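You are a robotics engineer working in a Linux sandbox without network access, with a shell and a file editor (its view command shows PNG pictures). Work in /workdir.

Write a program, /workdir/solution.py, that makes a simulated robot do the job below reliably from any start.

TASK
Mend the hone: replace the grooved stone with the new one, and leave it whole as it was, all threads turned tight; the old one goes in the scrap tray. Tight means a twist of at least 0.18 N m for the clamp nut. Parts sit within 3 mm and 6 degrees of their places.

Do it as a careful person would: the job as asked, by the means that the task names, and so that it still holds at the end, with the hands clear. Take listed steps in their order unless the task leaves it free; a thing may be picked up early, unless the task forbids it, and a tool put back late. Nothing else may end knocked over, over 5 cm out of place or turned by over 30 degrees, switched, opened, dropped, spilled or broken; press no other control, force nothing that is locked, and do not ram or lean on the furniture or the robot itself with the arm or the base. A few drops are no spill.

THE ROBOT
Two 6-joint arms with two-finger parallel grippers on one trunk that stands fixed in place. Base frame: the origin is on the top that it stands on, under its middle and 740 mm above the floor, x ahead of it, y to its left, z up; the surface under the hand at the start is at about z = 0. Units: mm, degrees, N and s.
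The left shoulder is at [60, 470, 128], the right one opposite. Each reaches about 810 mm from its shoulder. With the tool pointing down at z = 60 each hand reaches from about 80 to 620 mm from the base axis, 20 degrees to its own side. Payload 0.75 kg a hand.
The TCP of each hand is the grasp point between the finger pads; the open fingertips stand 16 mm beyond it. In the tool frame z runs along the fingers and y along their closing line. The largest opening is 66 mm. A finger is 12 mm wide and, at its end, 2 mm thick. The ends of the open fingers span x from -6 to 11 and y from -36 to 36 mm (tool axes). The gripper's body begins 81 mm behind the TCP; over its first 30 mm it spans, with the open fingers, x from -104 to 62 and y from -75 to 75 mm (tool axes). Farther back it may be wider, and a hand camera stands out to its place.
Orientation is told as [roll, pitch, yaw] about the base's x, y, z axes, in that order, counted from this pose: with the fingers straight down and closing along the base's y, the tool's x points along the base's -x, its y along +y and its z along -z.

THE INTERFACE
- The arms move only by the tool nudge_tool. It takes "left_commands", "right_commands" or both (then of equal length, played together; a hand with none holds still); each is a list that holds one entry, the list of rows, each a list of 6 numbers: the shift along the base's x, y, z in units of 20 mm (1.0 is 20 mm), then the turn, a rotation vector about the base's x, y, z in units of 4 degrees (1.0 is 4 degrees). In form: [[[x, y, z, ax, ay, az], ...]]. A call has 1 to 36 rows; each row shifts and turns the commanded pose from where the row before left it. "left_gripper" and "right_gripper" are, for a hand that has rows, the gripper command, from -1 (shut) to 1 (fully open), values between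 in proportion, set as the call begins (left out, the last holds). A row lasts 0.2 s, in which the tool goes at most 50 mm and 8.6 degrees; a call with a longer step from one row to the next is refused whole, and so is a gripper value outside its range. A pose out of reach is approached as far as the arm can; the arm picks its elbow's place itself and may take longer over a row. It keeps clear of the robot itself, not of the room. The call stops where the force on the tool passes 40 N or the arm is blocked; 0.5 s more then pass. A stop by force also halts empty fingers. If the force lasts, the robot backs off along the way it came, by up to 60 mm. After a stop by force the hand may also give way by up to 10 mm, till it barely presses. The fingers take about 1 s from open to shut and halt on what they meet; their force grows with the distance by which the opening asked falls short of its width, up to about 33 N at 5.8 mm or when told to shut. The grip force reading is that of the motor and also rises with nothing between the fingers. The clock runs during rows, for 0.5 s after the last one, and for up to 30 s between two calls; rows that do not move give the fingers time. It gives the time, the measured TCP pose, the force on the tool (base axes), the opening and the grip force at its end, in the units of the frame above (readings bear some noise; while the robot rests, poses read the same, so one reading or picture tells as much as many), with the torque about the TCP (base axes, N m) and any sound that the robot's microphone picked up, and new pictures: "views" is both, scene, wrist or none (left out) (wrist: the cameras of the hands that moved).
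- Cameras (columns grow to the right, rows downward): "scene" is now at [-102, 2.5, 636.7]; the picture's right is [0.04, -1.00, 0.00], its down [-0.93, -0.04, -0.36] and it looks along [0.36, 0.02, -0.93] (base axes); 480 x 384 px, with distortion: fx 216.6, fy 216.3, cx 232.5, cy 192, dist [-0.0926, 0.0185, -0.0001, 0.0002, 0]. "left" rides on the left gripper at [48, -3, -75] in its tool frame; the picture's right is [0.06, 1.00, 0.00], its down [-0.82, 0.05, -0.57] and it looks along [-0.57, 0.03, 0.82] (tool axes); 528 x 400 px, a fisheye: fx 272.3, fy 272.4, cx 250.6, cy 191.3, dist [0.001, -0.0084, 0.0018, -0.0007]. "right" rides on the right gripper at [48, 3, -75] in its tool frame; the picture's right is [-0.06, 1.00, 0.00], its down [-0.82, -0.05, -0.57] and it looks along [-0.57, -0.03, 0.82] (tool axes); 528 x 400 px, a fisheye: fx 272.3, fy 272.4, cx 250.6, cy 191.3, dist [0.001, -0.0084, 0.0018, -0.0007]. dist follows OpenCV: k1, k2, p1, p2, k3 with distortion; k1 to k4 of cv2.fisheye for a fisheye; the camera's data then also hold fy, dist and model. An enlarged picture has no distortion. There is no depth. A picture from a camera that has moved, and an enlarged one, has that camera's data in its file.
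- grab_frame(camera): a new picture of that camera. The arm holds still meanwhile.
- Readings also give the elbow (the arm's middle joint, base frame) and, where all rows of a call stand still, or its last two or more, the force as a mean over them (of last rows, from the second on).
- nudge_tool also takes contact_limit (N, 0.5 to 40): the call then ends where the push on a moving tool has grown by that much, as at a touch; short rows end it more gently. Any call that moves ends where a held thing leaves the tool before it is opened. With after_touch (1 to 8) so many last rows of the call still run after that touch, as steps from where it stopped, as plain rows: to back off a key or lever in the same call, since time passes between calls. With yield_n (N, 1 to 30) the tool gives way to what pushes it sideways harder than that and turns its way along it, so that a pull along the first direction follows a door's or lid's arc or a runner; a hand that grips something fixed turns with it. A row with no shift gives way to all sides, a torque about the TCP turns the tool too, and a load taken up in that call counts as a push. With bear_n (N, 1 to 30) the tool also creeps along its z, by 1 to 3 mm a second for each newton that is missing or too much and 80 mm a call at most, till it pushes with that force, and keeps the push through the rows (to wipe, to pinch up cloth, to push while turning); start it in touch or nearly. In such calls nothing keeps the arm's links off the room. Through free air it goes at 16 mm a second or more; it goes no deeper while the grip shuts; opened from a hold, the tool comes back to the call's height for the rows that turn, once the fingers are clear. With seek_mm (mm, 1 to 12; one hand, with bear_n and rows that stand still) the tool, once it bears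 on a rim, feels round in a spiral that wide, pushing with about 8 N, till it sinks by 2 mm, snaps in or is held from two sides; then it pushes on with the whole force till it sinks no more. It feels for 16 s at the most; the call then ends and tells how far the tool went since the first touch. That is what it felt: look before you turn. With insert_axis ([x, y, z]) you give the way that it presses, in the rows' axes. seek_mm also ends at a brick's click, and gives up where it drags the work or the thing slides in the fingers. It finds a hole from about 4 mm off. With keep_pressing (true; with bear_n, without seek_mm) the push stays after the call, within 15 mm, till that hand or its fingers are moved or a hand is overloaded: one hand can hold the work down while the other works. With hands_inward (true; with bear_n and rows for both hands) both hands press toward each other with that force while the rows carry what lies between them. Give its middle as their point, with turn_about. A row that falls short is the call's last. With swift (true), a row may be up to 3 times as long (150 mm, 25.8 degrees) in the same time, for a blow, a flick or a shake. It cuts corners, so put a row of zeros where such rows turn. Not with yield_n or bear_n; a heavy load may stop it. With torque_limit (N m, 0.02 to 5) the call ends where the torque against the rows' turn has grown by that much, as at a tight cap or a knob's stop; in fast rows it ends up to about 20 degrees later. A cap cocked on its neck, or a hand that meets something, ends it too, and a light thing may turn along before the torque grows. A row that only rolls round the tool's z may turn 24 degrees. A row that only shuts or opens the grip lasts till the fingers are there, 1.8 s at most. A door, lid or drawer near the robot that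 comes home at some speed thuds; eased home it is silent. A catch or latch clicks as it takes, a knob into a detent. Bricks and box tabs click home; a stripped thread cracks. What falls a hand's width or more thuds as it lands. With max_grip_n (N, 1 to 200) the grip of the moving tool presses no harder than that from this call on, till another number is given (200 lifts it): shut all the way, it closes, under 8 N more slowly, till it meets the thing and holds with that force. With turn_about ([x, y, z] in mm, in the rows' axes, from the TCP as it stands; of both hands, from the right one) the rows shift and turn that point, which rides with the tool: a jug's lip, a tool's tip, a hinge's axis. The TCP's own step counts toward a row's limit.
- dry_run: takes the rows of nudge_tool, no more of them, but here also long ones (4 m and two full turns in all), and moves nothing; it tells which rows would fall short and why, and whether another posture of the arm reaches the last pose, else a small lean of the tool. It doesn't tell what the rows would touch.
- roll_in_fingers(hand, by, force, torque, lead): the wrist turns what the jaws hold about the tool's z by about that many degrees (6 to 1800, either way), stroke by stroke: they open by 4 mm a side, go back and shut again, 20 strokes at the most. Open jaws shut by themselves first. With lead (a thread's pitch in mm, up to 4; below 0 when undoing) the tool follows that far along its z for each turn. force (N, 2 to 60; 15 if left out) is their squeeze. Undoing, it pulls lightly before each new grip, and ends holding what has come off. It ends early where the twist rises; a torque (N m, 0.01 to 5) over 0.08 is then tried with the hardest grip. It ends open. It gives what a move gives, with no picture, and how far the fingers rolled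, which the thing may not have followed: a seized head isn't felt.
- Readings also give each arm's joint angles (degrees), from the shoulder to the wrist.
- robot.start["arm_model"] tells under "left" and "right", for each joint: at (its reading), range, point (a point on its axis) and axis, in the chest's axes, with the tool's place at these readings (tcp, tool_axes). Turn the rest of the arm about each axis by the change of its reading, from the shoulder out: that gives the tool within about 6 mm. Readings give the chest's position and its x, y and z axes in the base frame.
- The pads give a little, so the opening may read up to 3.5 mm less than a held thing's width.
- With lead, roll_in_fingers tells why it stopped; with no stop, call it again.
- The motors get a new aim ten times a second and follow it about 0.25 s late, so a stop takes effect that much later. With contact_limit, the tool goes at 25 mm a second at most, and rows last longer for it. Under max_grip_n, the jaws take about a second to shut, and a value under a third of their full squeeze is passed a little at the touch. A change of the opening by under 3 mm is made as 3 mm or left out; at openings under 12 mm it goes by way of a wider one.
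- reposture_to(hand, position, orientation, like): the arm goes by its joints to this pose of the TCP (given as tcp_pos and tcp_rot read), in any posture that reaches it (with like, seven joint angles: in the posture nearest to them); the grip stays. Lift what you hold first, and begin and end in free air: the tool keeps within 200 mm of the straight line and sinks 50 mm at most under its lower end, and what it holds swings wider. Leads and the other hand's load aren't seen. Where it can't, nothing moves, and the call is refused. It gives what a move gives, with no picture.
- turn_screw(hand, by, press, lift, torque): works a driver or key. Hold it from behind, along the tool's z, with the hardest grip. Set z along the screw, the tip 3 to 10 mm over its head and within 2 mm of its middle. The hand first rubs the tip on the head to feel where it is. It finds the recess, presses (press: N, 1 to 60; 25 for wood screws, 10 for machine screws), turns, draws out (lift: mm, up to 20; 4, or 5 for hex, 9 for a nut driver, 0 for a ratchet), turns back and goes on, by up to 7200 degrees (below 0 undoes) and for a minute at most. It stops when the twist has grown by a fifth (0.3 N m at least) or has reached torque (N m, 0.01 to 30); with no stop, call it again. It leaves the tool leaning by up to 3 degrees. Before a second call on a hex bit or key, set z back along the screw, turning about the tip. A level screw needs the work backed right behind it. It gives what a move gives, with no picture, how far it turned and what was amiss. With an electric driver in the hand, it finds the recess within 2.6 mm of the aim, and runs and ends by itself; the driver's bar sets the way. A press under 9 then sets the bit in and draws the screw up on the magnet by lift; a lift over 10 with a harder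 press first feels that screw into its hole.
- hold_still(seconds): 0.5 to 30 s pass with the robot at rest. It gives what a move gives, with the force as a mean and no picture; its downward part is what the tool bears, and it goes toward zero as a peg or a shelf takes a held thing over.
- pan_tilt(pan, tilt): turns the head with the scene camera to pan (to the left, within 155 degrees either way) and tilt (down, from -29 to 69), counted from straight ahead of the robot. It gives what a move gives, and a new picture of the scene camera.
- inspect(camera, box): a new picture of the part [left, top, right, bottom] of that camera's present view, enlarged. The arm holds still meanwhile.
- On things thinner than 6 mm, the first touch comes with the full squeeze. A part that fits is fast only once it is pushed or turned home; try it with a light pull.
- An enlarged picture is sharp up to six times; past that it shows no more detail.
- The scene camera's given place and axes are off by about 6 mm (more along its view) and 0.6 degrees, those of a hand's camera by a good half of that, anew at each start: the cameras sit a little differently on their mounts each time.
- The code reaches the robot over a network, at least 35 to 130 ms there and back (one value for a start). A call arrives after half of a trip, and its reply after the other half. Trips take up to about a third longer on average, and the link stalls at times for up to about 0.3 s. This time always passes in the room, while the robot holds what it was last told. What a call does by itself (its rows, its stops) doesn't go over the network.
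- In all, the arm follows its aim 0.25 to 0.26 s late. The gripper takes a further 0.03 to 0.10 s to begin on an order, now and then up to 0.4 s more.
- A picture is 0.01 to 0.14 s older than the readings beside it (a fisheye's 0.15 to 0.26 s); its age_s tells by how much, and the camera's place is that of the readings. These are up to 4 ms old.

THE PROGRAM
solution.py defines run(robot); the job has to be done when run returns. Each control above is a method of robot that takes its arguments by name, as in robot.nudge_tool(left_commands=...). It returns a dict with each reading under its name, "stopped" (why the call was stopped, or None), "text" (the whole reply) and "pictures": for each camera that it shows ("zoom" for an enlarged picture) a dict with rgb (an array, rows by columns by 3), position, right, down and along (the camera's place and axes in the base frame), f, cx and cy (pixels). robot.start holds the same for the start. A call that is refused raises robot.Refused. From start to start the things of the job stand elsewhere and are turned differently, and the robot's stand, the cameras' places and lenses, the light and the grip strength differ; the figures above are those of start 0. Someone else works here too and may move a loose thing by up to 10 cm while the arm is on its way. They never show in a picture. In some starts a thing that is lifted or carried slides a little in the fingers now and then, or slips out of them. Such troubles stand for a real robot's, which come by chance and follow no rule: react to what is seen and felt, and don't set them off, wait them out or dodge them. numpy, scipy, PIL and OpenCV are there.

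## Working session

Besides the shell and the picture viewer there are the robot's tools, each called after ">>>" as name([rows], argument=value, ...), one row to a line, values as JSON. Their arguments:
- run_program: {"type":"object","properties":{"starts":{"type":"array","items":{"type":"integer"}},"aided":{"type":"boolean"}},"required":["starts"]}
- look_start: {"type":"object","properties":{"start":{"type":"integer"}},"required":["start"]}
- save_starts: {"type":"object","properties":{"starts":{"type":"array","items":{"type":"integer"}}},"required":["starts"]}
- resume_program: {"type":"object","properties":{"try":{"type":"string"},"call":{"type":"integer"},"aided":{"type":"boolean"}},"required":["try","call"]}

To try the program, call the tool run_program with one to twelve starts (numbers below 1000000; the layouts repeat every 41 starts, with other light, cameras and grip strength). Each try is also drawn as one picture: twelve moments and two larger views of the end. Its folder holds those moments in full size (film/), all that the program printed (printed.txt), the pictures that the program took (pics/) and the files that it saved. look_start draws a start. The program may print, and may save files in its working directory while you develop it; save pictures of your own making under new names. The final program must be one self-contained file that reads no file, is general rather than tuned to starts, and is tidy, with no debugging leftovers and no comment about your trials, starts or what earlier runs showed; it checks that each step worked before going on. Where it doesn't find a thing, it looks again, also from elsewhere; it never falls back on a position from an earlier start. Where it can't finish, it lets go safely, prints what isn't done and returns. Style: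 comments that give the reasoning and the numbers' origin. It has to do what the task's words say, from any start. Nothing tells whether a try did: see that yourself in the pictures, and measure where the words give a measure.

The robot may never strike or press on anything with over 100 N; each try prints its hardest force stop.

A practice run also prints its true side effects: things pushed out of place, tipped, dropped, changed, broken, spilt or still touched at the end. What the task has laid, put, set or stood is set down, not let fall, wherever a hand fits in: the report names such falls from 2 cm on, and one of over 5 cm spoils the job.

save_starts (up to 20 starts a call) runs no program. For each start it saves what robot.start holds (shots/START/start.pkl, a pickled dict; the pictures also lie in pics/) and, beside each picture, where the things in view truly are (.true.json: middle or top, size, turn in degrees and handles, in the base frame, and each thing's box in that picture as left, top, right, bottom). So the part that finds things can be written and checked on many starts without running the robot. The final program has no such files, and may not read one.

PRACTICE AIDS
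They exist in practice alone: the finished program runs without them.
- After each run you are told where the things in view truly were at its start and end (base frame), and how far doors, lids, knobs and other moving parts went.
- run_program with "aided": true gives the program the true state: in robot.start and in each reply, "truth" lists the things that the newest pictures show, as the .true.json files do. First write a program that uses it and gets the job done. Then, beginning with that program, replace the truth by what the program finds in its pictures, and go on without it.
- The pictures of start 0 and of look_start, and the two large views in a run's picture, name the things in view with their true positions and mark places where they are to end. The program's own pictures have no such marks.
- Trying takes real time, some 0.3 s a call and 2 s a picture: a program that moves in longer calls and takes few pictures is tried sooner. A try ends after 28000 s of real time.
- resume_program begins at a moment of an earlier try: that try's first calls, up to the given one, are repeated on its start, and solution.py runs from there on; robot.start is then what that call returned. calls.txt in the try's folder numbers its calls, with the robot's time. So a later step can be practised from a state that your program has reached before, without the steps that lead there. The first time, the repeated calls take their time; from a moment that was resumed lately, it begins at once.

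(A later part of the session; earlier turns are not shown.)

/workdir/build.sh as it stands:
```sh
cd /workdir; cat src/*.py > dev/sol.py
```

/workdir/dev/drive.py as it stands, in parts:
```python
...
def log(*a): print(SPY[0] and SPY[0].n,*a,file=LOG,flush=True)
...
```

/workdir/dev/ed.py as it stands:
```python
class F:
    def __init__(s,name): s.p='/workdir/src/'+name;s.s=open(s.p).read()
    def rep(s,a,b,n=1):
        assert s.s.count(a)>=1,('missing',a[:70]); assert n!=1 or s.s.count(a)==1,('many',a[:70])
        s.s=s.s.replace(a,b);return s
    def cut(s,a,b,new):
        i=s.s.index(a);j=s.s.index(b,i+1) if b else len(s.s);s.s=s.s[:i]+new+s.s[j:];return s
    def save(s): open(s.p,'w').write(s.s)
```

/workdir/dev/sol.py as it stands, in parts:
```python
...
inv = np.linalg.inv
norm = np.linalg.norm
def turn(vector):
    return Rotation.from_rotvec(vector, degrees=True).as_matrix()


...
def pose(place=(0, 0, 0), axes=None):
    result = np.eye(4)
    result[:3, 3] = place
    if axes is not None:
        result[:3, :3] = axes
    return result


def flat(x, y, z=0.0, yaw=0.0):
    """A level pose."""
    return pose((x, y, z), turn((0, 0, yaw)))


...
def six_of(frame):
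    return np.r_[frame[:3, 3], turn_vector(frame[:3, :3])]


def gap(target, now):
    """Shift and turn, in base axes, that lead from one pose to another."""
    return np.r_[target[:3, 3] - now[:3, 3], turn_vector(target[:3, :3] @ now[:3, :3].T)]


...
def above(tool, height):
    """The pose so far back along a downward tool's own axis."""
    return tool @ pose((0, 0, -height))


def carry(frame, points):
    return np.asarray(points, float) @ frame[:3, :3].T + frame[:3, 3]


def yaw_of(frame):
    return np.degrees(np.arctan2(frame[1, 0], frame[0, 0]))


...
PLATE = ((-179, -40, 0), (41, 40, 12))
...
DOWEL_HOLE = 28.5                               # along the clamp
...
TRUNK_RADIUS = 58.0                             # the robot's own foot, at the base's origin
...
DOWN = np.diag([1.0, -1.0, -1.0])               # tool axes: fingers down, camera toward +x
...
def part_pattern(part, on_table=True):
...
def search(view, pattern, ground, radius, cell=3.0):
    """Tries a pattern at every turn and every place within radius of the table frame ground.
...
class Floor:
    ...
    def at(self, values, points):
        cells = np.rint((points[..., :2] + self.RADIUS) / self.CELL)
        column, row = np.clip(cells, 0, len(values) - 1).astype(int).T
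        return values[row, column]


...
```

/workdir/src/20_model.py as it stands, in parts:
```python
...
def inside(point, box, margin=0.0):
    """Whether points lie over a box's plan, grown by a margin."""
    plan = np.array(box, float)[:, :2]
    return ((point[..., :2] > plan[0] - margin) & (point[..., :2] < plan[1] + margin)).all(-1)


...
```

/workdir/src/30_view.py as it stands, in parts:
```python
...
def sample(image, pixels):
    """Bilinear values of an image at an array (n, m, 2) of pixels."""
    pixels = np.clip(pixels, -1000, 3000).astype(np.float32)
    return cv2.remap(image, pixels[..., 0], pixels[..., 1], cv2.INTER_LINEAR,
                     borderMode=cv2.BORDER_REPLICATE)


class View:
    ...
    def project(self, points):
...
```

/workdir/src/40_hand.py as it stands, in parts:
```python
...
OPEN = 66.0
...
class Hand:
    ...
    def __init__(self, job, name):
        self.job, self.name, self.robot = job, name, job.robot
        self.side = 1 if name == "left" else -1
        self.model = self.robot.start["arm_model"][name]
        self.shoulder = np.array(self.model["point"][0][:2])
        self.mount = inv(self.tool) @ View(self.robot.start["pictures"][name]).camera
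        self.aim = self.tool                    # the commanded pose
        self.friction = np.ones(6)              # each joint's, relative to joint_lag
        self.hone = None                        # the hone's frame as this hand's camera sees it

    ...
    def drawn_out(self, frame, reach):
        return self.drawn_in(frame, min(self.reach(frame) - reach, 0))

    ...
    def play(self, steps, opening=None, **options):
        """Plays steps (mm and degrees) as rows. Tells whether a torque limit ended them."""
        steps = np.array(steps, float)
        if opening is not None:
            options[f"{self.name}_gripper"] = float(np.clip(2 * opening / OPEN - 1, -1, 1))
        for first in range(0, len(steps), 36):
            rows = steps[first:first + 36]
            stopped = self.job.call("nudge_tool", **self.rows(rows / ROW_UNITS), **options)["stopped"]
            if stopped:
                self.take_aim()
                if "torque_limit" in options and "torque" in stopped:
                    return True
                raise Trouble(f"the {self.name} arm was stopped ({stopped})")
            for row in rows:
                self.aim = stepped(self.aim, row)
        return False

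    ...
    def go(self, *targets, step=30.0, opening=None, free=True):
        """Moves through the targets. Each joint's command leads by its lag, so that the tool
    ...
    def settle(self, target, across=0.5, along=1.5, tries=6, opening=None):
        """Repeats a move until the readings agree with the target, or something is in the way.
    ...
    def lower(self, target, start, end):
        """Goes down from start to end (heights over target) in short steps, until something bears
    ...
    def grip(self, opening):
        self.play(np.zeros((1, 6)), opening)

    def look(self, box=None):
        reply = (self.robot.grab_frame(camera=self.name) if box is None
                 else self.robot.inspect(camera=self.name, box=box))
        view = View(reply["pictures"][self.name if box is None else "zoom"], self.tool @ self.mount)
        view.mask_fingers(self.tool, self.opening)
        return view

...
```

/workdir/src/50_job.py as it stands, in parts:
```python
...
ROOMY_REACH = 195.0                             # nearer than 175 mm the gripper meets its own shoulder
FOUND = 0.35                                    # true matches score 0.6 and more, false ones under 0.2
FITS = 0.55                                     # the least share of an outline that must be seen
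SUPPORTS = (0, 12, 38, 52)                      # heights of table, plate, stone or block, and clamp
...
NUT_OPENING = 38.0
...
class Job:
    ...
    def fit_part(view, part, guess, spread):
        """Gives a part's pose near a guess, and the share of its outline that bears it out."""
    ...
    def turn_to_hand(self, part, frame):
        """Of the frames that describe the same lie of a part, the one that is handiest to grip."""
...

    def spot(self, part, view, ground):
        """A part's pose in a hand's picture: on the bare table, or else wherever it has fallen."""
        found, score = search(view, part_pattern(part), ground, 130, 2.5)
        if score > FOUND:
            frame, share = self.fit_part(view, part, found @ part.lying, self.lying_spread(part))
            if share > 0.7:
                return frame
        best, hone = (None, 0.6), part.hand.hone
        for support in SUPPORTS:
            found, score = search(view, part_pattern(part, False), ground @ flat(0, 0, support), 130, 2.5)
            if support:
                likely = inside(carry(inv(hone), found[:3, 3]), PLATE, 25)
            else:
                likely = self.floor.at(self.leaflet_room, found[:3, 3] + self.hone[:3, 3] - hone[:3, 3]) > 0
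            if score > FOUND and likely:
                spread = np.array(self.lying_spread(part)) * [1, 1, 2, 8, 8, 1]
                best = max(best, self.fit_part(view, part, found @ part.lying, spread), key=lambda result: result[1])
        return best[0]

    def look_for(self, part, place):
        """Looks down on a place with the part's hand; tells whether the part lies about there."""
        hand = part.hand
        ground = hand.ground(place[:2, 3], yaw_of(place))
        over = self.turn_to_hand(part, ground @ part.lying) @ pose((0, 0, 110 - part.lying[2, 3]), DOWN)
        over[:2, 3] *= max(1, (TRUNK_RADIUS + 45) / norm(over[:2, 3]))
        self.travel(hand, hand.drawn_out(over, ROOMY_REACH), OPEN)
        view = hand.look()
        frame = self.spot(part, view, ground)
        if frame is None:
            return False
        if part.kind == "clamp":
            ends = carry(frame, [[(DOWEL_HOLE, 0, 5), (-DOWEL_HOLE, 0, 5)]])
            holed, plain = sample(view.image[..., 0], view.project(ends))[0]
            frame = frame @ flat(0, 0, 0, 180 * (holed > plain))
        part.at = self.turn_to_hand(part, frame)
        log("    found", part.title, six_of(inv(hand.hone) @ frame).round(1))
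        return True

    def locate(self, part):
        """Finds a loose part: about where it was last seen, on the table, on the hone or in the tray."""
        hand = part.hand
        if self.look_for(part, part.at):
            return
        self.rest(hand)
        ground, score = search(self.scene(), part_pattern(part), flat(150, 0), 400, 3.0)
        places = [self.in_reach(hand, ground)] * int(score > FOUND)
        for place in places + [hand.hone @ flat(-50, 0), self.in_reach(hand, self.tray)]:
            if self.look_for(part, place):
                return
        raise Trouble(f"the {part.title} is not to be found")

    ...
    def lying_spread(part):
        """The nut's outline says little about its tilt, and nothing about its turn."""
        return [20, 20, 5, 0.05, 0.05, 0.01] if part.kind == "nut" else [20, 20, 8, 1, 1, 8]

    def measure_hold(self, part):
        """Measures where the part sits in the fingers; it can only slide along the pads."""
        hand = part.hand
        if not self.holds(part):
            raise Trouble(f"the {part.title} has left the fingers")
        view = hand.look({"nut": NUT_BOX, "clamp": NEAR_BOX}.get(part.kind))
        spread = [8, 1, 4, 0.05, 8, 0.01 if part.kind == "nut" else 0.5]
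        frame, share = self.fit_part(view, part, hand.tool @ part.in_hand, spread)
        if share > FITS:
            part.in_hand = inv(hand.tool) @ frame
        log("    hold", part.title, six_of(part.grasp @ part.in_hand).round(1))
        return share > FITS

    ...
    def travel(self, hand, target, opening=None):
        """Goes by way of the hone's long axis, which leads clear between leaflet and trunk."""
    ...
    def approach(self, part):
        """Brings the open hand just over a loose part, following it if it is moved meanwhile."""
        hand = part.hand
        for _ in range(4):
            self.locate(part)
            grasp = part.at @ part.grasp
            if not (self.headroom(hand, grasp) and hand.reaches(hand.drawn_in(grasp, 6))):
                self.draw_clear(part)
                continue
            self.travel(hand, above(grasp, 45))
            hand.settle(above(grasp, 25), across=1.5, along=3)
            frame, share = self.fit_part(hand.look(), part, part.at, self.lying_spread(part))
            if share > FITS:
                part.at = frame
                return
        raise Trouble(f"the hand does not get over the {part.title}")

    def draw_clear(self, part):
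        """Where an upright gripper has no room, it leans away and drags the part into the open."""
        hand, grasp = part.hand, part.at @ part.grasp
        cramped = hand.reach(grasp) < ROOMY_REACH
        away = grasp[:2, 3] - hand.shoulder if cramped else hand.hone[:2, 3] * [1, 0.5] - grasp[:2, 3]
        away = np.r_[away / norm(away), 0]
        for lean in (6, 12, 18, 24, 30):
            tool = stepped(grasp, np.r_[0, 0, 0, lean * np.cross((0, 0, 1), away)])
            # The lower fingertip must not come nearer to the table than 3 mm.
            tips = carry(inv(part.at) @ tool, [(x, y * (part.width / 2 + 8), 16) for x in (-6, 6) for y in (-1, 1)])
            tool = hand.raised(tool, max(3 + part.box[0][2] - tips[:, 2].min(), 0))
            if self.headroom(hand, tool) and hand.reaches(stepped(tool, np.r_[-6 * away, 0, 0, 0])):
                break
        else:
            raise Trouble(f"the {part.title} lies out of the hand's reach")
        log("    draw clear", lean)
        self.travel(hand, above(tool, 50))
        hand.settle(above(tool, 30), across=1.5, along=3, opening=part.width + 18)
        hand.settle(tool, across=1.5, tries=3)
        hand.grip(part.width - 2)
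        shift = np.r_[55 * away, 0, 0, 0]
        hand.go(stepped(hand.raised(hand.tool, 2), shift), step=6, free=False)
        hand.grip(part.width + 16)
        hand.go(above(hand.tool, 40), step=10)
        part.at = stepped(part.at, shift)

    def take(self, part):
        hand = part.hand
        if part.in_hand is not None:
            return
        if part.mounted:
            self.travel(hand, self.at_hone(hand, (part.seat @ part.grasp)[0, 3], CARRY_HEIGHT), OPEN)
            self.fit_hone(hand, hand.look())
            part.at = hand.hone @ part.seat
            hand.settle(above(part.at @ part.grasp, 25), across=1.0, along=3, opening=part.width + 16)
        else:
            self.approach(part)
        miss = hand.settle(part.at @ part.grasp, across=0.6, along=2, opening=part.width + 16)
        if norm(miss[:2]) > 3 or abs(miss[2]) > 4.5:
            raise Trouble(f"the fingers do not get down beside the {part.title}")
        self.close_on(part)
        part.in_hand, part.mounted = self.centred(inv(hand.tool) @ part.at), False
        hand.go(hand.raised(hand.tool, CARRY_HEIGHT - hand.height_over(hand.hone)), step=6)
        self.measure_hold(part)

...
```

```bash
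cd /workdir && sed -n 340,660p src/50_job.py; cat dev/harness.py
```

```text
        """The closing pads centre and align a part; its offset and pitch along them stay."""
        pitch = turn_vector(in_hand[:3, :3] @ DOWN)[1]
        return pose(in_hand[:3, 3] * [1, 0, 1], turn((0, pitch, 0)) @ DOWN)

    def let_go(self, part):
        hand = part.hand
        part.at, part.in_hand = hand.tool @ part.in_hand, None
        hand.grip(part.width + 14)
        hand.go(hand.raised(hand.tool, 35), step=10)

    def put(self, part, ground, clearance):
        """Sets a part down by feel; the table's height is known to about 8 mm."""
        hand = part.hand
        self.travel(hand, hand.raised(ground @ part.lying @ inv(part.in_hand), clearance + 25))
        self.measure_hold(part)
        target = ground @ part.lying @ inv(part.in_hand)
        hand.settle(hand.raised(target, clearance), across=2.0, along=2.0)
        height = hand.lower(target, clearance, -18)
        log("    put at", round(height, 1))
        if not self.holds(part):
            raise Trouble(f"the {part.title} has left the fingers")
        if abs(height) > 11:
            raise Trouble(f"the {part.title} finds no flat place to lie")
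        self.let_go(part)

    def put_down(self, part):
        ground = self.free_spot(part.hand)
        if part.kind != "clamp":
            ground = self.turn_to_hand(part, ground @ part.lying) @ inv(part.lying)
        self.put(part, ground, 12)

    def on_stud(self):
        """Whether the nut is on its stud; if that is in doubt, it is looked for."""
        nut = self.nut
        if not nut.mounted:
            self.locate(nut)
            off = carry(inv(self.near.hone @ NUT_SEAT), nut.at[:3, 3])
            nut.mounted = norm(off[:2]) < 4 and off[2] > -6
            self.rise = np.clip(off[2], 0, NUT_TRAVEL)
        return nut.mounted

    def set_aside(self, part):
        """Takes a part off the hone; one that has fallen beside it may stay there."""
        if part is self.nut and self.on_stud():
            self.unscrew()
        elif not part.mounted:
            self.locate(part)
            if not inside(carry(inv(part.hand.hone), part.at[:3, 3]), PLATE, 35):
                return
        self.take(part)
        self.put_down(part)

    def scrapped(self):
        """Looks whether the grooved stone lies in the tray."""
        self.rest(self.near)
        view = self.scene()
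        self.tray = search(view, (HALF_TURN, ringed("solid", TRAY)), self.tray, 130)[0]
        frame, score = search(view, part_pattern(self.old, False), self.tray @ flat(0, 0, 15), 60)
        ends = carry(inv(self.tray) @ frame, [(-60, 0, 0), (60, 0, 0)])
        log("    in tray", round(score, 2), ends.round())
        return score > FOUND and (np.abs(ends[:, :2]) < TRAY[1][:2]).all()

    def scrap(self):
        hand, part = self.near, self.old
        if not part.mounted and self.scrapped():
            return
        self.take(part)
        tray, score = search(self.scene(), TRAY_PATTERN, self.tray, 130)
        if score < 0.7:
            self.rest(hand)
            tray = self.find("scrap tray", TRAY_PATTERN)
        self.tray = tray
        lying = self.in_reach(hand, tray) @ flat(0, 0, TRAY_FLOOR) @ part.lying
        self.put(part, self.turn_to_hand(part, lying) @ inv(part.lying), 28)
        if not self.scrapped():
            raise Trouble("the grooved stone is not in the tray")

    # ------------------------------------------------------------ mounting

    @staticmethod
    def off_seat(part, seat):
        return six_of(inv(part.hand.hone @ seat) @ part.hand.tool @ part.in_hand)

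    def align(self, part, seat, hover):
        """Brings a held part to hover mm over a seat; gives the tool's pose for the seated part."""
        hand = part.hand
        self.travel(hand, hand.raised(hand.hone @ seat @ inv(part.in_hand), hover + 8))
        for _ in range(4):
            before = hand.hone @ seat @ inv(part.in_hand)
            hand.settle(hand.raised(before, hover), across=0.4)
            self.sight(part)
            target = hand.hone @ seat @ inv(part.in_hand)
            if norm(gap(target, before)) < 1.0:
                break
        hand.settle(hand.raised(target, hover), across=0.4)
        return target

    def press_home(self, part, seat):
        hand = part.hand
        hand.seek(10, 3)
        try:
            self.sight(part)
            off = self.off_seat(part, seat)
        finally:
            hand.take_aim()
            hand.relax()
        log("    off", part.title, off)
        if off[2] > 4 or norm(off[3:5]) > 3.5:
            raise Trouble(f"the {part.title} stops {off[2]:.0f} mm short of its seat")
        self.let_go(part)
        self.check_seat(part, seat)

    def check_seat(self, part, seat):
        """Looks from above whether a part that was let go sits in its place."""
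        hand = part.hand
        self.travel(hand, self.at_hone(hand, seat[0, 3], CARRY_HEIGHT), OPEN)
        view = hand.look()
        self.fit_hone(hand, view)
        frame, share = self.fit_part(view, part, hand.hone @ seat, [8, 8, 8, 1, 5, 5])
        off = six_of(inv(hand.hone @ seat) @ frame)
        log("    seen", part.title, off)
        if share < FITS or norm(off[:2]) > 3 or abs(off[2]) > 5 or norm(off[3:]) > 6:
            raise Trouble(f"the {part.title} does not sit in its place")
        part.mounted = True

    def mount_stone(self):
        hand, part = self.far, self.new
        self.rest(self.near)
        self.take(part)
        seat = min((part.seat @ flat(0, 0, 0, yaw) for yaw in (0, 180)),
                   key=lambda seat: abs(hand.twist(hand.hone @ seat @ part.grasp)))
        # The block's top comes first, 26 mm over the seat; the stone passes it 2 mm clear.
        target = self.align(part, flat(-2, 0) @ seat, 31)
        hand.go(hand.raised(target, 20), step=4)
        hand.settle(hand.raised(hand.hone @ flat(0.5, 0) @ seat @ inv(part.in_hand), 15), tries=3)
        self.press_home(part, seat)

    def mount_clamp(self):
        self.rest(self.far)
        self.take(self.clamp)
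        self.align(self.clamp, CLAMP_SEAT, 28)
        self.press_home(self.clamp, CLAMP_SEAT)

    # ------------------------------------------------------------ the nut

    def stroke_range(self):
        """How far the gripper may turn over the stud, each way."""
        ends = []
        for way in (-15, 15):
            yaw = 0
            while abs(yaw) < 165 and self.headroom(self.near, self.at_hone(self.near, 0, 70, yaw + way)):
                yaw += way
            ends.append(yaw)
        return ends

    def nut_yaw(self):
        """The gripper's turn over the stud, in the terms of at_hone."""
        return -yaw_of(inv(self.at_hone(self.near, 0, 0)) @ self.near.tool)

    def over_nut(self):
        """Brings the open hand over the nut on its stud, unless it is there already."""
        hand = self.near
        if norm(gap(self.at_hone(hand, 0, 80), hand.tool)[:3]) > 12:
            self.travel(hand, self.at_hone(hand, 0, CARRY_HEIGHT), OPEN)
            self.fit_hone(hand, hand.look())
            hand.settle(self.at_hone(hand, 0, 95), opening=NUT_OPENING)

    def grip_nut(self, yaw, aside=0.0):
        hand = self.near
        hand.roll(yaw - self.nut_yaw())
        hand.settle(self.at_hone(hand, 0, (NUT_SEAT @ self.nut.grasp)[2, 3] + self.rise, yaw) @ pose((-aside, 0, 0)))
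        self.close_on(self.nut)

    def gauge_nut(self, expected):
        """Measures how high the gripped nut stands on the stud, which is expected to be about so much."""
        hand, nut = self.near, self.nut
        middle = carry(inv(hand.tool) @ hand.hone @ NUT_SEAT, (0, 0, expected))
        nut.in_hand = pose(middle * [1, 0, 1], DOWN)
        self.measure_hold(nut)
        self.rise = self.off_seat(nut, NUT_SEAT)[2]
        log("    rise", round(expected, 1), round(self.rise, 1))

    def release_nut(self):
        self.nut.in_hand = None
        self.near.grip(NUT_OPENING)

    def nut_lifts(self):
        """Tugs at the gripped nut; the picture tells a nut that rises from fingers that slide."""
        hand, before, rise = self.near, self.near.tool, self.rise
        if not hand.tug():
            return False
        self.gauge_nut(rise + hand.height_over(before))
        if self.rise > rise + 1.5:
            return True
        hand.relax()
        return False

    def unscrew(self):
        hand, nut = self.near, self.nut
        first, last = self.stroke_range()
        self.over_nut()
        for _ in range(0, 12 * 360, last - first):
            self.grip_nut(first)
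            hand.roll(last - first)
            self.gauge_nut(min(self.rise + PITCH * (last - first) / 360, NUT_TRAVEL))
            if self.rise > NUT_TRAVEL - 2 and self.nut_lifts():
                nut.mounted = False
                hand.go(hand.raised(hand.tool, 20), step=5)
                hand.roll(-last)
                return
            self.release_nut()
        raise Trouble("the nut does not come off")

    def start_nut(self):
        hand, nut = self.near, self.nut
        self.take(nut)
        seat = inv(hand.hone) @ self.at_hone(hand, 0, NUT_SEAT[2, 3]) @ pose(axes=DOWN)
        hand.lower(self.align(nut, seat, 14), 14, 2)
        self.sight(nut)
        off = self.off_seat(nut, seat)
        log("    off nut", off)
        if norm(off[:2]) > 1.8 or off[2] > NUT_TRAVEL + 1.5 or norm(off[3:5]) > 4:
            raise Trouble("the nut misses the stud")
        hand.go(hand.raised(hand.tool, -2), free=False)
        hand.swing(nut.in_hand[:3, 3], np.linspace(0, max(self.stroke_range()[0], -60), 9)[1:])
        self.gauge_nut(off[2])
        if self.nut_lifts():
            raise Trouble("the thread does not catch")
        nut.mounted = True
        self.release_nut()

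    def mount_nut(self):
        hand = self.near
        if not self.on_stud():
            self.start_nut()
        first, last = self.stroke_range()
        self.over_nut()
        for _ in range(0, 12 * 360, last - first):
            self.grip_nut(last)
            snug = hand.roll(first - last, step=12, torque_limit=0.12)
            if snug:
                hand.relax()
            self.gauge_nut(max(self.rise - PITCH * (last - self.nut_yaw()) / 360, 0))
            log("    stroke", round(last - self.nut_yaw()), snug, hand.opening)
            self.release_nut()
            if snug and self.rise < 2:
                return
        raise Trouble("the nut does not come to its seat")

    def tighten(self):
        hand = self.near
        self.over_nut()
        # The pads hold best 2.5 mm off the tool's point, where they are widest.
        self.grip_nut(min(self.stroke_range()[1], 45), aside=2.5)
        for _ in range(25):
            hand.swing((2.5, 0, 0), [-3])
            torques = [hand.read("torque")[2]]
            torques += [self.call("hold_still", seconds=0.5)[f"{hand.name}_torque"][2] for _ in range(3)]
            log("    tighten", round(self.nut_yaw()), torques, hand.opening)
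            if np.mean(torques) > AIMED_TORQUE or not self.holds(self.nut):
                break
        hand.relax()
        self.release_nut()
        if np.mean(torques) <= AIMED_TORQUE:
            raise Trouble("the fingers slip before the nut is tight")
        hand.go(hand.raised(hand.tool, 40))
        self.rest(hand)

    # ------------------------------------------------------------ the whole

    def prepare(self):
        self.survey()
        self.meet_hone(self.far, -81, (120, 90, 66))
        self.rest(self.far)
        self.new.at = self.in_reach(self.far, self.new.at)
        self.meet_hone(self.near, 0, (120, 90))

    def recover(self):
        """After a trouble: eases and lifts the hands, and sets down what they still hold."""
        for hand in self.hands:
            if hand.hone is None or hand.tool[2, 3] > 200 and hand.opening > 40:
                continue
            hand.take_aim()
            hand.relax()
            part = next((part for part in self.parts if part.hand is hand and part.in_hand is not None), None)
            if part is not None and self.holds(part):
                if hand.tug():
                    self.put_down(part)
                    continue
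                part.mounted = True
            if part is not None:
                part.at, part.in_hand = hand.tool @ part.in_hand, None
            hand.grip(max(hand.opening + 12, NUT_OPENING))
            hand.go(hand.raised(hand.tool, max(CARRY_HEIGHT - hand.height_over(hand.hone), 0)), step=10)

    def steps(self):
        return [("find the things", self.prepare),
                ("take the nut off", lambda: self.set_aside(self.nut)),
                ("take the clamp off", lambda: self.set_aside(self.clamp)),
                ("scrap the grooved stone", self.scrap),
                ("lay the new stone in", self.mount_stone),
                ("put the clamp on", self.mount_clamp),
                ("screw the nut on", self.mount_nut),
                ("tighten the nut", self.tighten)]

    def carry_out(self, title, step):
        """Tries a step until it works; tells whether it did."""
        for attempt in range(ATTEMPTS):
            try:
                if attempt:
                    self.recover()
                step()
                return True
            except Trouble as trouble:
                print(f"{title}: {trouble}", self.robot.n)
        return False
import pickle,os,sys,numpy as np
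np.set_printoptions(precision=2,suppress=True,linewidth=170)
class Spy:
    """Records every reply (pictures too) and keeps the truth out of the program's sight."""
    def __init__(s,robot):
        s._r=robot;s.start=robot.start;s.Refused=robot.Refused;s.n=0;s.f=open('spy.pkl','wb');s.truth=robot.start.get('truth');s.notes=[]
        pickle.dump(('start',{},robot.start),s.f)
    def __getattr__(s,name):
        def f(**k):
            r=getattr(s._r,name)(**k);s.n+=1
            if r.get('truth'): s.truth=r['truth']
            pickle.dump((name,k,r),s.f);s.f.flush()
            if r.get('stopped') and 'sank and' not in r['stopped'] and 'torque grew' not in r['stopped']: print(f'  [{s.n}] stopped:',r['stopped'])
            return r
        return f
    def note(s,*a): pickle.dump(('note',{},a),s.f)
    def true(s,name,fresh=True):
        if fresh: s.grab_frame(camera='scene')
        return next((t for t in s.truth if t['name']==name),None)
def read(run):
    out=[]
    with open(f'/workdir/runs/{run}/spy.pkl','rb') as f:
        while True:
            try: out.append(pickle.load(f))
            except EOFError: return out
class MiniJob:
    def __init__(s,robot): s.robot=robot;s.readings=robot.start
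    def call(s,name,**k):
        r=getattr(s.robot,name)(**k);s.readings=r;return r
def save_state(robot,h): robot.note('state',robot.n,h.name,h.mount,h.hone,h.lag)
def load_state(run,h,n):
    for k,_,a in read(run):
        if k=='note' and a[0]=='state' and a[2]==h.name and a[1]<=n: h.mount,h.hone,h.lag=a[3:6]
def extra(r): return [l for l in r['text'].split('\n') if not l.startswith(('left','right_','chest','head'))]
```

```bash
cd /workdir/dev && cat > e1.py <<'EOF'
from ed import F
f=F('50_job.py')
f.cut('    def spot(self, part, view, ground):','    def locate(self, part):','''    def spot(self, part, view, ground):
        """A part's pose in a hand's picture: on the bare table, or else wherever it has fallen."""
        found, score = search(view, part_pattern(part), ground, 130, 2.5)
        if score > FOUND:
            # From afar the table tells a part's height and tilt better than its outline does.
            frame, share = self.fit_part(view, part, found @ part.lying, self.leeway(part, 0.05, 0.05))
            if share > 0.7:
                return frame
        best, hone = (None, 0.6), part.hand.hone
        for support in SUPPORTS:
            found, score = search(view, part_pattern(part, False), ground @ flat(0, 0, support), 130, 2.5)
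            if support:
                likely = inside(carry(inv(hone), found[:3, 3]), PLATE, 25)
            else:
                likely = self.floor.at(self.leaflet_room, found[:3, 3] + self.hone[:3, 3] - hone[:3, 3]) > 0
            if score > FOUND and likely:
                trial = self.fit_part(view, part, found @ part.lying, self.leeway(part, 12, 8))
                best = max(best, trial, key=lambda result: result[1])
        return best[0]

    def look_for(self, part, place):
        """Looks down on a place with the part's hand; tells whether the part lies about there."""
        hand = part.hand
        for _ in range(2):
            ground = hand.ground(place[:2, 3], yaw_of(place))
            # The camera looks inward, so the hand stands off to get a whole stone into the picture.
            over = self.turn_to_hand(part, ground @ part.lying) @ pose((25, 0, 115 - part.lying[2, 3]), DOWN)
            over[:2, 3] *= max(1, (TRUNK_RADIUS + 45) / norm(over[:2, 3]))
            self.travel(hand, hand.drawn_out(over, ROOMY_REACH), OPEN)
            view = hand.look()
            place = self.spot(part, view, ground)
            if place is None:
                return False
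            if norm(gap(place, ground)[:2]) < 25:
                break
        if part.kind == "clamp":
            ends = carry(place, [[(DOWEL_HOLE, 0, 5), (-DOWEL_HOLE, 0, 5)]])
            holed, plain = sample(view.image[..., 0], view.project(ends))[0]
            place = place @ flat(0, 0, 0, 180 * (holed > plain))
        part.at = self.turn_to_hand(part, place)
        log("    found", part.title, six_of(inv(hand.hone) @ place).round(1))
        return True

''')
f.cut('    @staticmethod\n    def lying_spread(part):','    def measure_hold','''    @staticmethod
    def leeway(part, height, tilt):
        """The spread for fitting a loose part. The nut's outline says little about its height and
        tilt, and nothing about its turn."""
        if part.kind == "nut":
            return [20, 20, height / 3, 0.05, 0.05, 0.01]
        return [20, 20, height, tilt, tilt, 8]

''')
f.rep('''            self.travel(hand, above(grasp, 45))
            hand.settle(above(grasp, 25), across=1.5, along=3)
            frame, share = self.fit_part(hand.look(), part, part.at, self.lying_spread(part))
            if share > FITS:
                part.at = frame
                return''','''            # The fingertips stay 10 mm over the rim of the tray, which may be close by.
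            self.travel(hand, above(grasp, 50))
            hand.settle(above(grasp, 32), across=1.5, along=3)
            frame, share = self.fit_part(hand.look(), part, part.at, self.leeway(part, 6, 1))
            if share > FITS:
                log("    near", six_of(inv(part.at) @ frame).round(1))
                part.at = frame
                hand.grip(part.width + 12)
                return''')
f.rep('''            # The lower fingertip must not come nearer to the table than 3 mm.''','''            # The lower fingertip stays 5 mm over the table.''')
f.rep('''(x, y * (part.width / 2 + 8), 16) for x in (-6, 6)''','''(x, y * (part.width / 2 + 9), 16) for x in (-6, 11)''')
f.rep('max(3 + part.box[0][2] - tips[:, 2].min(), 0)','max(5 + part.box[0][2] - tips[:, 2].min(), 0)')
f.rep('''        hand.settle(above(tool, 30), across=1.5, along=3, opening=part.width + 18)
        hand.settle(tool, across=1.5, tries=3)
        hand.grip(part.width - 2)
''','''        hand.settle(above(tool, 32), across=1.5, along=3, opening=part.width + 18)
        hand.settle(above(tool, 8), across=1.5, tries=3)
        hand.lower(tool, 8, 0)
        hand.grip(0)
''')
f.rep('''        hand.grip(part.width + 16)
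        hand.go(above(hand.tool, 40), step=10)''','''        hand.grip(part.width + 18)
        hand.go(above(hand.tool, 40), step=10)''')
f.rep('''across=1.0, along=3, opening=part.width + 16)
        else:
            self.approach(part)
        miss = hand.settle(part.at @ part.grasp, across=0.6, along=2, opening=part.width + 16)
        if norm(miss[:2]) > 3 or abs(miss[2]) > 4.5:''','''across=1.0, along=3, opening=part.width + 14)
        else:
            self.approach(part)
        miss = hand.settle(part.at @ part.grasp, across=0.6, along=2)
        if norm(miss[:2]) > 5 or abs(miss[2]) > 4.5:''')
f.rep('''            hand.grip(max(hand.opening + 12, NUT_OPENING))
''','''            if hand.shut:
                hand.grip(max(hand.opening + 12, NUT_OPENING))
''')
f.save()
f=F('40_hand.py')
f.rep('''        self.hone = None                        # the hone's''','''        self.shut = False                       # whether the fingers were last told to shut
        self.hone = None                        # the hone's''')
f.rep('''        if opening is not None:
            options[f"{self.name}_gripper"]''','''        if opening is not None:
            self.shut = opening == 0
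            options[f"{self.name}_gripper"]''')
f.save()
EOF
python3 e1.py && cd .. && sh build.sh && cat solution.py && ls runs | tail -3
```

```text
import sys; sys.path.insert(0,'/workdir/dev')
from drive import *
def run(robot): whole(robot)
038_start10
038_start3
038_start8
```

>>> run_program(starts=[0,27,29,14,21,23], aided=true)

```text
start 0: the program ran to its end; ended at 706 s after 463 calls; force stops 0; side effects: none; picture: runs/039_start0/film.png
truly, at the start (base frame, mm): new stone middle [109.0, 317.0, 13.0], turned 39.0 degrees; stone clamp middle [95.0, -51.0, 45.0], turned -90.0 degrees; clamp nut middle [95.0, -59.0, 59.0], turned -90.0 degrees; grooved stone middle [95.0, 25.0, 25.0], turned -90.0 degrees; tray top [12.0, -238.0, 4.0], turned -98.0 degrees; honing leaflet middle [316.0, -89.0, 133.0], turned -90.0 degrees; scrap tray middle [12.0, -238.0, 13.0], turned -98.0 degrees
truly, at the end (base frame, mm): new stone middle [96.0, 26.0, 25.0], turned 90.0 degrees; stone clamp middle [95.0, -50.0, 45.0], turned -90.0 degrees; clamp nut middle [95.0, -59.0, 59.0], turned 17.0 degrees; grooved stone middle [17.0, -235.0, 17.0], turned -97.0 degrees; tray top [12.0, -237.0, 4.0], turned -98.0 degrees; middling rawhide disc middle [155.0, -700.0, 7.0], turned -90.0 degrees; honing leaflet middle [316.0, -89.0, 133.0], turned -90.0 degrees; scrap tray middle [12.0, -237.0, 13.0], turned -98.0 degrees; wide brass plate middle [65.0, -700.0, 4.0], turned -90.0 degrees

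start 27: the program ran to its end; ended at 689 s after 444 calls; force stops 0; side effects: hn nut is still touched; picture: runs/039_start27/film.png
truly, at the start (base frame, mm): new stone middle [147.0, -336.0, 13.0], turned -31.0 degrees; stone clamp middle [105.0, 51.0, 45.0], turned 90.0 degrees; clamp nut middle [105.0, 59.0, 59.0], turned 90.0 degrees; grooved stone middle [105.0, -25.0, 25.0], turned 90.0 degrees; tray top [60.0, 236.0, 4.0], turned 58.0 degrees; scrap tray middle [60.0, 236.0, 13.0], turned 58.0 degrees; largest rawhide disc middle [385.0, 430.0, 7.0], turned 101.0 degrees
truly, at the end (base frame, mm): new stone middle [104.0, -26.0, 25.0], turned -90.0 degrees; stone clamp middle [105.0, 51.0, 45.0], turned 90.0 degrees; clamp nut middle [105.0, 58.0, 75.0], turned 44.0 degrees; grooved stone middle [65.0, 235.0, 17.0], turned 55.0 degrees; tray top [60.0, 236.0, 4.0], turned 58.0 degrees; scrap tray middle [60.0, 236.0, 13.0], turned 58.0 degrees; honing leaflet middle [-191.0, 1.0, 133.0], turned 93.0 degrees
  [127] stopped: stopped in row 6 (left hand): the held thing left the tool; the commanded pose is now the measured one
take the nut off: the left arm was stopped (stopped in row 6 (left hand): the held thing left the tool; the commanded pose is now the measured one) 128
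screw the nut on: the nut sits askew in the fingers 291
screw the nut on: the nut sits askew in the fingers 330
screw the nut on: the nut sits askew in the fingers 365
screw the nut on: the nut sits askew in the fingers 403
screw the nut on: the nut sits askew in the fingers 441
GAVE UP screw the nut on

start 29: the program ran to its end; ended at 722 s after 439 calls; force stops 0; side effects: none; picture: runs/039_start29/film.png
truly, at the start (base frame, mm): new stone middle [221.0, 273.0, 13.0], turned 180.0 degrees; stone clamp middle [145.0, -1.0, 45.0], turned -90.0 degrees; clamp nut middle [145.0, -9.0, 59.0], turned -90.0 degrees; grooved stone middle [145.0, 75.0, 25.0], turned -90.0 degrees; tray top [56.0, -171.0, 4.0], turned -101.0 degrees; honing leaflet middle [316.0, -65.0, 133.0], turned -86.0 degrees; scrap tray middle [56.0, -171.0, 13.0], turned -101.0 degrees
truly, at the end (base frame, mm): new stone middle [145.0, 76.0, 25.0], turned 90.0 degrees; stone clamp middle [145.0, 0.0, 45.0], turned -90.0 degrees; clamp nut middle [145.0, -9.0, 59.0], turned -115.0 degrees; grooved stone middle [67.0, -167.0, 17.0], turned -107.0 degrees; tray top [56.0, -171.0, 4.0], turned -101.0 degrees; middling rawhide disc middle [205.0, -650.0, 7.0], turned -90.0 degrees; wide brass plate middle [115.0, -650.0, 4.0], turned -90.0 degrees; steel spacer middle [25.0, -650.0, 4.0], turned -90.0 degrees; honing leaflet middle [331.0, -69.0, 133.0], turned -82.0 degrees; scrap tray middle [56.0, -171.0, 13.0], turned -101.0 degrees; smallest rawhide disc middle [115.0, -740.0, 7.0], turned -90.0 degrees

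start 14: the program ran to its end; ended at 666 s after 418 calls; force stops 0; side effects: none; picture: runs/039_start14/film.png
truly, at the start (base frame, mm): new stone middle [181.0, 287.0, 13.0], turned -98.0 degrees; stone clamp middle [95.0, -1.0, 45.0], turned -90.0 degrees; clamp nut middle [95.0, -9.0, 59.0], turned -90.0 degrees; grooved stone middle [95.0, 75.0, 25.0], turned -90.0 degrees; tray top [176.0, -197.0, 4.0], turned -81.0 degrees; honing leaflet middle [341.0, 145.0, 133.0], turned -86.0 degrees; scrap tray middle [176.0, -197.0, 13.0], turned -81.0 degrees
truly, at the end (base frame, mm): new stone middle [96.0, 74.0, 25.0], turned -90.0 degrees; stone clamp middle [95.0, 0.0, 45.0], turned -90.0 degrees; clamp nut middle [95.0, -9.0, 59.0], turned 7.0 degrees; grooved stone middle [175.0, -190.0, 17.0], turned -84.0 degrees; tray top [176.0, -197.0, 4.0], turned -81.0 degrees; honing leaflet middle [341.0, 145.0, 133.0], turned -86.0 degrees; middling rawhide disc middle [155.0, -650.0, 7.0], turned -90.0 degrees; scrap tray middle [176.0, -197.0, 13.0], turned -81.0 degrees; wide brass plate middle [65.0, -650.0, 4.0], turned -90.0 degrees; steel spacer middle [-25.0, -650.0, 4.0], turned -90.0 degrees; smallest rawhide disc middle [65.0, -740.0, 7.0], turned -90.0 degrees

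start 21: the program ran to its end; ended at 571 s after 361 calls; force stops 0; side effects: none; picture: runs/039_start21/film.png
truly, at the start (base frame, mm): new stone middle [215.0, 270.0, 13.0], turned -85.0 degrees; stone clamp middle [145.0, -1.0, 45.0], turned -90.0 degrees; clamp nut middle [145.0, -9.0, 59.0], turned -90.0 degrees; grooved stone middle [145.0, 75.0, 25.0], turned -90.0 degrees; tray top [98.0, -166.0, 4.0], turned -87.0 degrees; honing leaflet middle [401.0, 100.0, 133.0], turned -80.0 degrees; scrap tray middle [98.0, -166.0, 13.0], turned -87.0 degrees
truly, at the end (base frame, mm): new stone middle [146.0, 74.0, 25.0], turned -90.0 degrees; stone clamp middle [145.0, -1.0, 45.0], turned -90.0 degrees; clamp nut middle [145.0, -9.0, 59.0], turned 127.0 degrees; grooved stone middle [97.0, -170.0, 17.0], turned -92.0 degrees; tray top [98.0, -166.0, 4.0], turned -87.0 degrees; middling rawhide disc middle [205.0, -650.0, 7.0], turned -90.0 degrees; wide brass plate middle [115.0, -650.0, 4.0], turned -90.0 degrees; scrap tray middle [98.0, -166.0, 13.0], turned -87.0 degrees; honing leaflet middle [401.0, 100.0, 133.0], turned -80.0 degrees; steel spacer middle [25.0, -650.0, 4.0], turned -90.0 degrees; smallest rawhide disc middle [115.0, -740.0, 7.0], turned -90.0 degrees

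start 23: the program ran to its end; ended at 623 s after 372 calls; force stops 0; side effects: none; picture: runs/039_start23/film.png
truly, at the start (base frame, mm): new stone middle [164.0, 267.0, 13.0], turned -145.0 degrees; stone clamp middle [145.0, -1.0, 45.0], turned -90.0 degrees; clamp nut middle [145.0, -9.0, 59.0], turned -90.0 degrees; grooved stone middle [145.0, 75.0, 25.0], turned -90.0 degrees; tray top [88.0, -245.0, 4.0], turned -120.0 degrees; honing leaflet middle [345.0, -57.0, 133.0], turned -87.0 degrees; scrap tray middle [88.0, -245.0, 13.0], turned -120.0 degrees
truly, at the end (base frame, mm): new stone middle [145.0, 74.0, 25.0], turned -90.0 degrees; stone clamp middle [146.0, -1.0, 45.0], turned -91.0 degrees; clamp nut middle [145.0, -9.0, 59.0], turned 123.0 degrees; grooved stone middle [94.0, -236.0, 17.0], turned -120.0 degrees; tray top [88.0, -245.0, 4.0], turned -120.0 degrees; middling rawhide disc middle [205.0, -650.0, 7.0], turned -90.0 degrees; scrap tray middle [88.0, -245.0, 13.0], turned -120.0 degrees; wide brass plate middle [115.0, -650.0, 4.0], turned -90.0 degrees; steel spacer middle [25.0, -650.0, 4.0], turned -90.0 degrees; smallest rawhide disc middle [115.0, -740.0, 7.0], turned -90.0 degrees; honing leaflet middle [333.0, -33.0, 133.0], turned -88.0 degrees
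```

```bash
cd /workdir && grep -v "fit " runs/039_start27/log.txt | cut -c1-150 | head -120
```

```text
7     search red solid 0.44 [110.  60.] 90
7     search solid table 0.89 [ 70. 236.] 54
7     search orange table 0.89 [ 158. -332.] -30
10     search red solid 0.74 [95. 66.] 90
20     search red solid 0.89 [107.  60.] 90
24 == state 24 t 43.4 0 find the things
32     hold nut [-0.5 -0.3 -0.3  0.   0.3 -0. ]
32     rise 0.7 0.9
37     hold nut [-0.2 -0.3 -0.4  0.   0.2  0. ]
37     rise 1.6 1.4
46     hold nut [ 0.7 -0.3  0.7  0.   0.   0. ]
46     rise 2.0 2.0
52     hold nut [ 0.2 -0.3 -0.4  0.   0.   0. ]
52     rise 2.7 2.9
63     hold nut [-0.4 -0.3 -0.8  0.   0.2  0. ]
63     rise 3.6 3.3
73     hold nut [-0.4 -0.3 -1.   0.   0.3  0. ]
73     rise 3.9 4.3
78     hold nut [-0.1 -0.3 -0.9  0.   0.4 -0. ]
78     rise 5.0 4.8
85     hold nut [ 0.4 -0.3  0.2  0.   0.1  0. ]
85     rise 5.5 5.4
91     hold nut [ 0.4 -0.3  0.2  0.   0.1 -0. ]
91     rise 6.1 6.1
100     hold nut [-0.1 -0.3 -1.1  0.   0.4 -0. ]
100     rise 6.8 6.9
113     hold nut [-0.2 -0.3  0.   0.   0.1  0. ]
113     rise 7.5 7.4
121     hold nut [ 0.2 -0.3 -0.4 -0.   0.3 -0. ]
121     rise 8.0 7.4
123     hold nut [ 0.2 -0.3 -0.4 -0.   0.1  0. ]
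123     rise 13.4 13.4
126     spot [225.  10.] 70.0 269.7675
134     search steel table 0.76 [218.  32.] 104
134     found nut [ -28.7 -112.4    6.7    0.1   -0.1   14.9]
136     search steel table 0.76 [219.  31.] 104
136     found nut [ -28.2 -112.2    6.5    0.1   -0.1   14.9]
136 == state 136 t 195.4 1 take the nut off
145     hold clamp [-0.7 -0.2  2.8 -0.   0.2 -0. ]
146     spot [195. 205.] 69.99999 389.95364
148     hold clamp [-0.7 -0.2  2.8 -0.   0.2 -0.1]
156     put at 1.5
158 == state 158 t 229.5 2 take the clamp off
167     hold grooved stone [-1.2 -0.1 -1.7 -0.   0.3 -0.3]
168     search solid table 0.90 [ 68. 236.] 54
170     hold grooved stone [-1.  -0.  -1.5 -0.   0.1 -0.2]
185     put at 0.1
189     search solid table 0.90 [ 70. 237.] 54
189     search brown not brown 0.86 [ 72. 236.] 54
189     in tray 0.86 [[-60.  -3.  15.]
 [ 60.  -3.  15.]]
189 == state 189 t 284.9 3 scrap the grooved stone
191     search orange table 0.96 [ 137. -332.] -30
191     search orange not orange 0.97 [ 137. -332.] -30
191     search orange not orange 0.91 [ 134. -328.] -30
191     search orange not orange 0.77 [ 120. -312.] -30
191     search orange not orange 0.66 [ 115. -306.] -30
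191     found new stone [-390.9  -41.7   16.8   -0.5    0.5 -121.1]
196     draw clear 24
209     search orange table 0.96 [ 157. -285.] -32
209     found new stone [-345.   -64.1   23.3    0.7   -1.4 -121.4]
213     near [ 4.5 -2.9 -5.2  0.  -0.1 -0.9]
218     hold new stone [ 3.   0.   1.1 -0.   0.  -0.3]
224     hold new stone [ 2.3  0.   1.2 -0.  -0.5 -0.5]
234     hold new stone [ 2.4  0.1  2.1 -0.  -3.5 -0.4]
236     off new stone [ 0.88  1.88  0.29  0.7  -0.05 -0.36]
240     seen new stone [-0.07 -0.41 -0.5   0.03 -0.15 -0.02]
240 == state 240 t 380.5 4 lay the new stone in
243     search red table 0.93 [192. 206.] 90
243     found clamp [144.3 -83.5   5.    0.2  -0.1   0.4]
247     near [ 0.8 -0.   0.6 -0.1 -0.1 -0.1]
253     hold clamp [-0.1 -0.2 -2.   0.  -0.6  0. ]
256     hold clamp [-0.1 -0.2 -2.1  0.  -0.6  0. ]
261     hold clamp [ 0.1 -0.2 -1.8  0.  -2.   0. ]
264     off clamp [ 0.56  0.04  0.13 -0.31  0.14 -0.13]
268     seen clamp [-0.05  0.09  0.3  -0.02 -0.6  -0.08]
268 == state 268 t 431.2 5 put the clamp on
270     search steel table 0.76 [219.  32.] 104
270     found nut [ -29.9 -111.6    6.5    0.1   -0.1   14.8]
272     search steel table 0.74 [221.  31.] 104
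272     found nut [ -28.8 -113.1    6.5    0.1   -0.1   14.8]
276     near [-0.2  1.4 -1.8 -0.  -0.   0. ]
283     hold nut [-0.2  0.   0.2  0.  -0.   0. ]
291     hold nut [-0.2  0.   0.2  0.  -0.   0. ]
295     spot [305.  50.] 71.968994 208.81395
297     hold nut [-0.2  0.   0.2  0.  -0.   0. ]
306     put at -1.7
310     search steel table 0.66 [302.  50.] 120
310     found nut [ -10.  -195.9    5.8    0.2   -0.2   30.7]
312     search steel table 0.68 [303.  50.] 120
312     found nut [ -11.  -196.2    5.8    0.2   -0.2   30.7]
316     near [ 1.   0.6 -1.6  0.  -0.  -0. ]
326     hold nut [ 1.   0.   0.1  0.  -0.3  0. ]
330     hold nut [ 1.   0.   0.1  0.  -0.3  0. ]
334     spot [375.  60.] 70.9845 162.93796
336     hold nut [ 1.   0.   0.1  0.  -0.3  0. ]
346     put at -1.1
350     search steel table 0.63 [372.  61.] 120
350     found nut [   1.8 -265.2    5.2    0.3   -0.2   30.6]
352     search steel table 0.59 [372.  61.] 120
352     found nut [   2.3 -265.2    5.2    0.3   -0.2   30.6]
356     near [-0.3  0.6 -0.3  0.  -0.   0. ]
361     hold nut [-0.2  0.   0.2  0.   0.2  0. ]
365     hold nut [-0.2  0.   0.2  0.   0.2  0. ]
369     spot [370.  55.] 71.968994 161.96898
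371     hold nut [-0.2  0.   0.2  0.   0.2  0. ]
380     put at 0.3
384     search steel table 0.59 [369.  55.] 120
384     found nut [  -4.  -262.     5.3    0.3   -0.2   30.6]
386     search steel table 0.59 [370.  53.] 120
386     found nut [  -5.2 -262.2    5.3    0.3   -0.2   30.6]
390     near [-0.1  0.5 -2.1 -0.  -0.   0. ]
395     hold nut [ 0.8  0.  -0.1  0.  -0.2  0. ]
403     hold nut [ 0.8  0.  -0.1  0.  -0.2  0. ]
407     spot [370.  55.] 71.968994 161.96898
409     hold nut [ 0.8  0.  -0.1  0.  -0.2  0. ]
418     put at -1.8
422     search steel table 0.59 [367.  55.] 120
422     found nut [  -3.4 -260.8    5.3    0.3   -0.2   30.5]
424     search steel table 0.60 [368.  56.] 120
```

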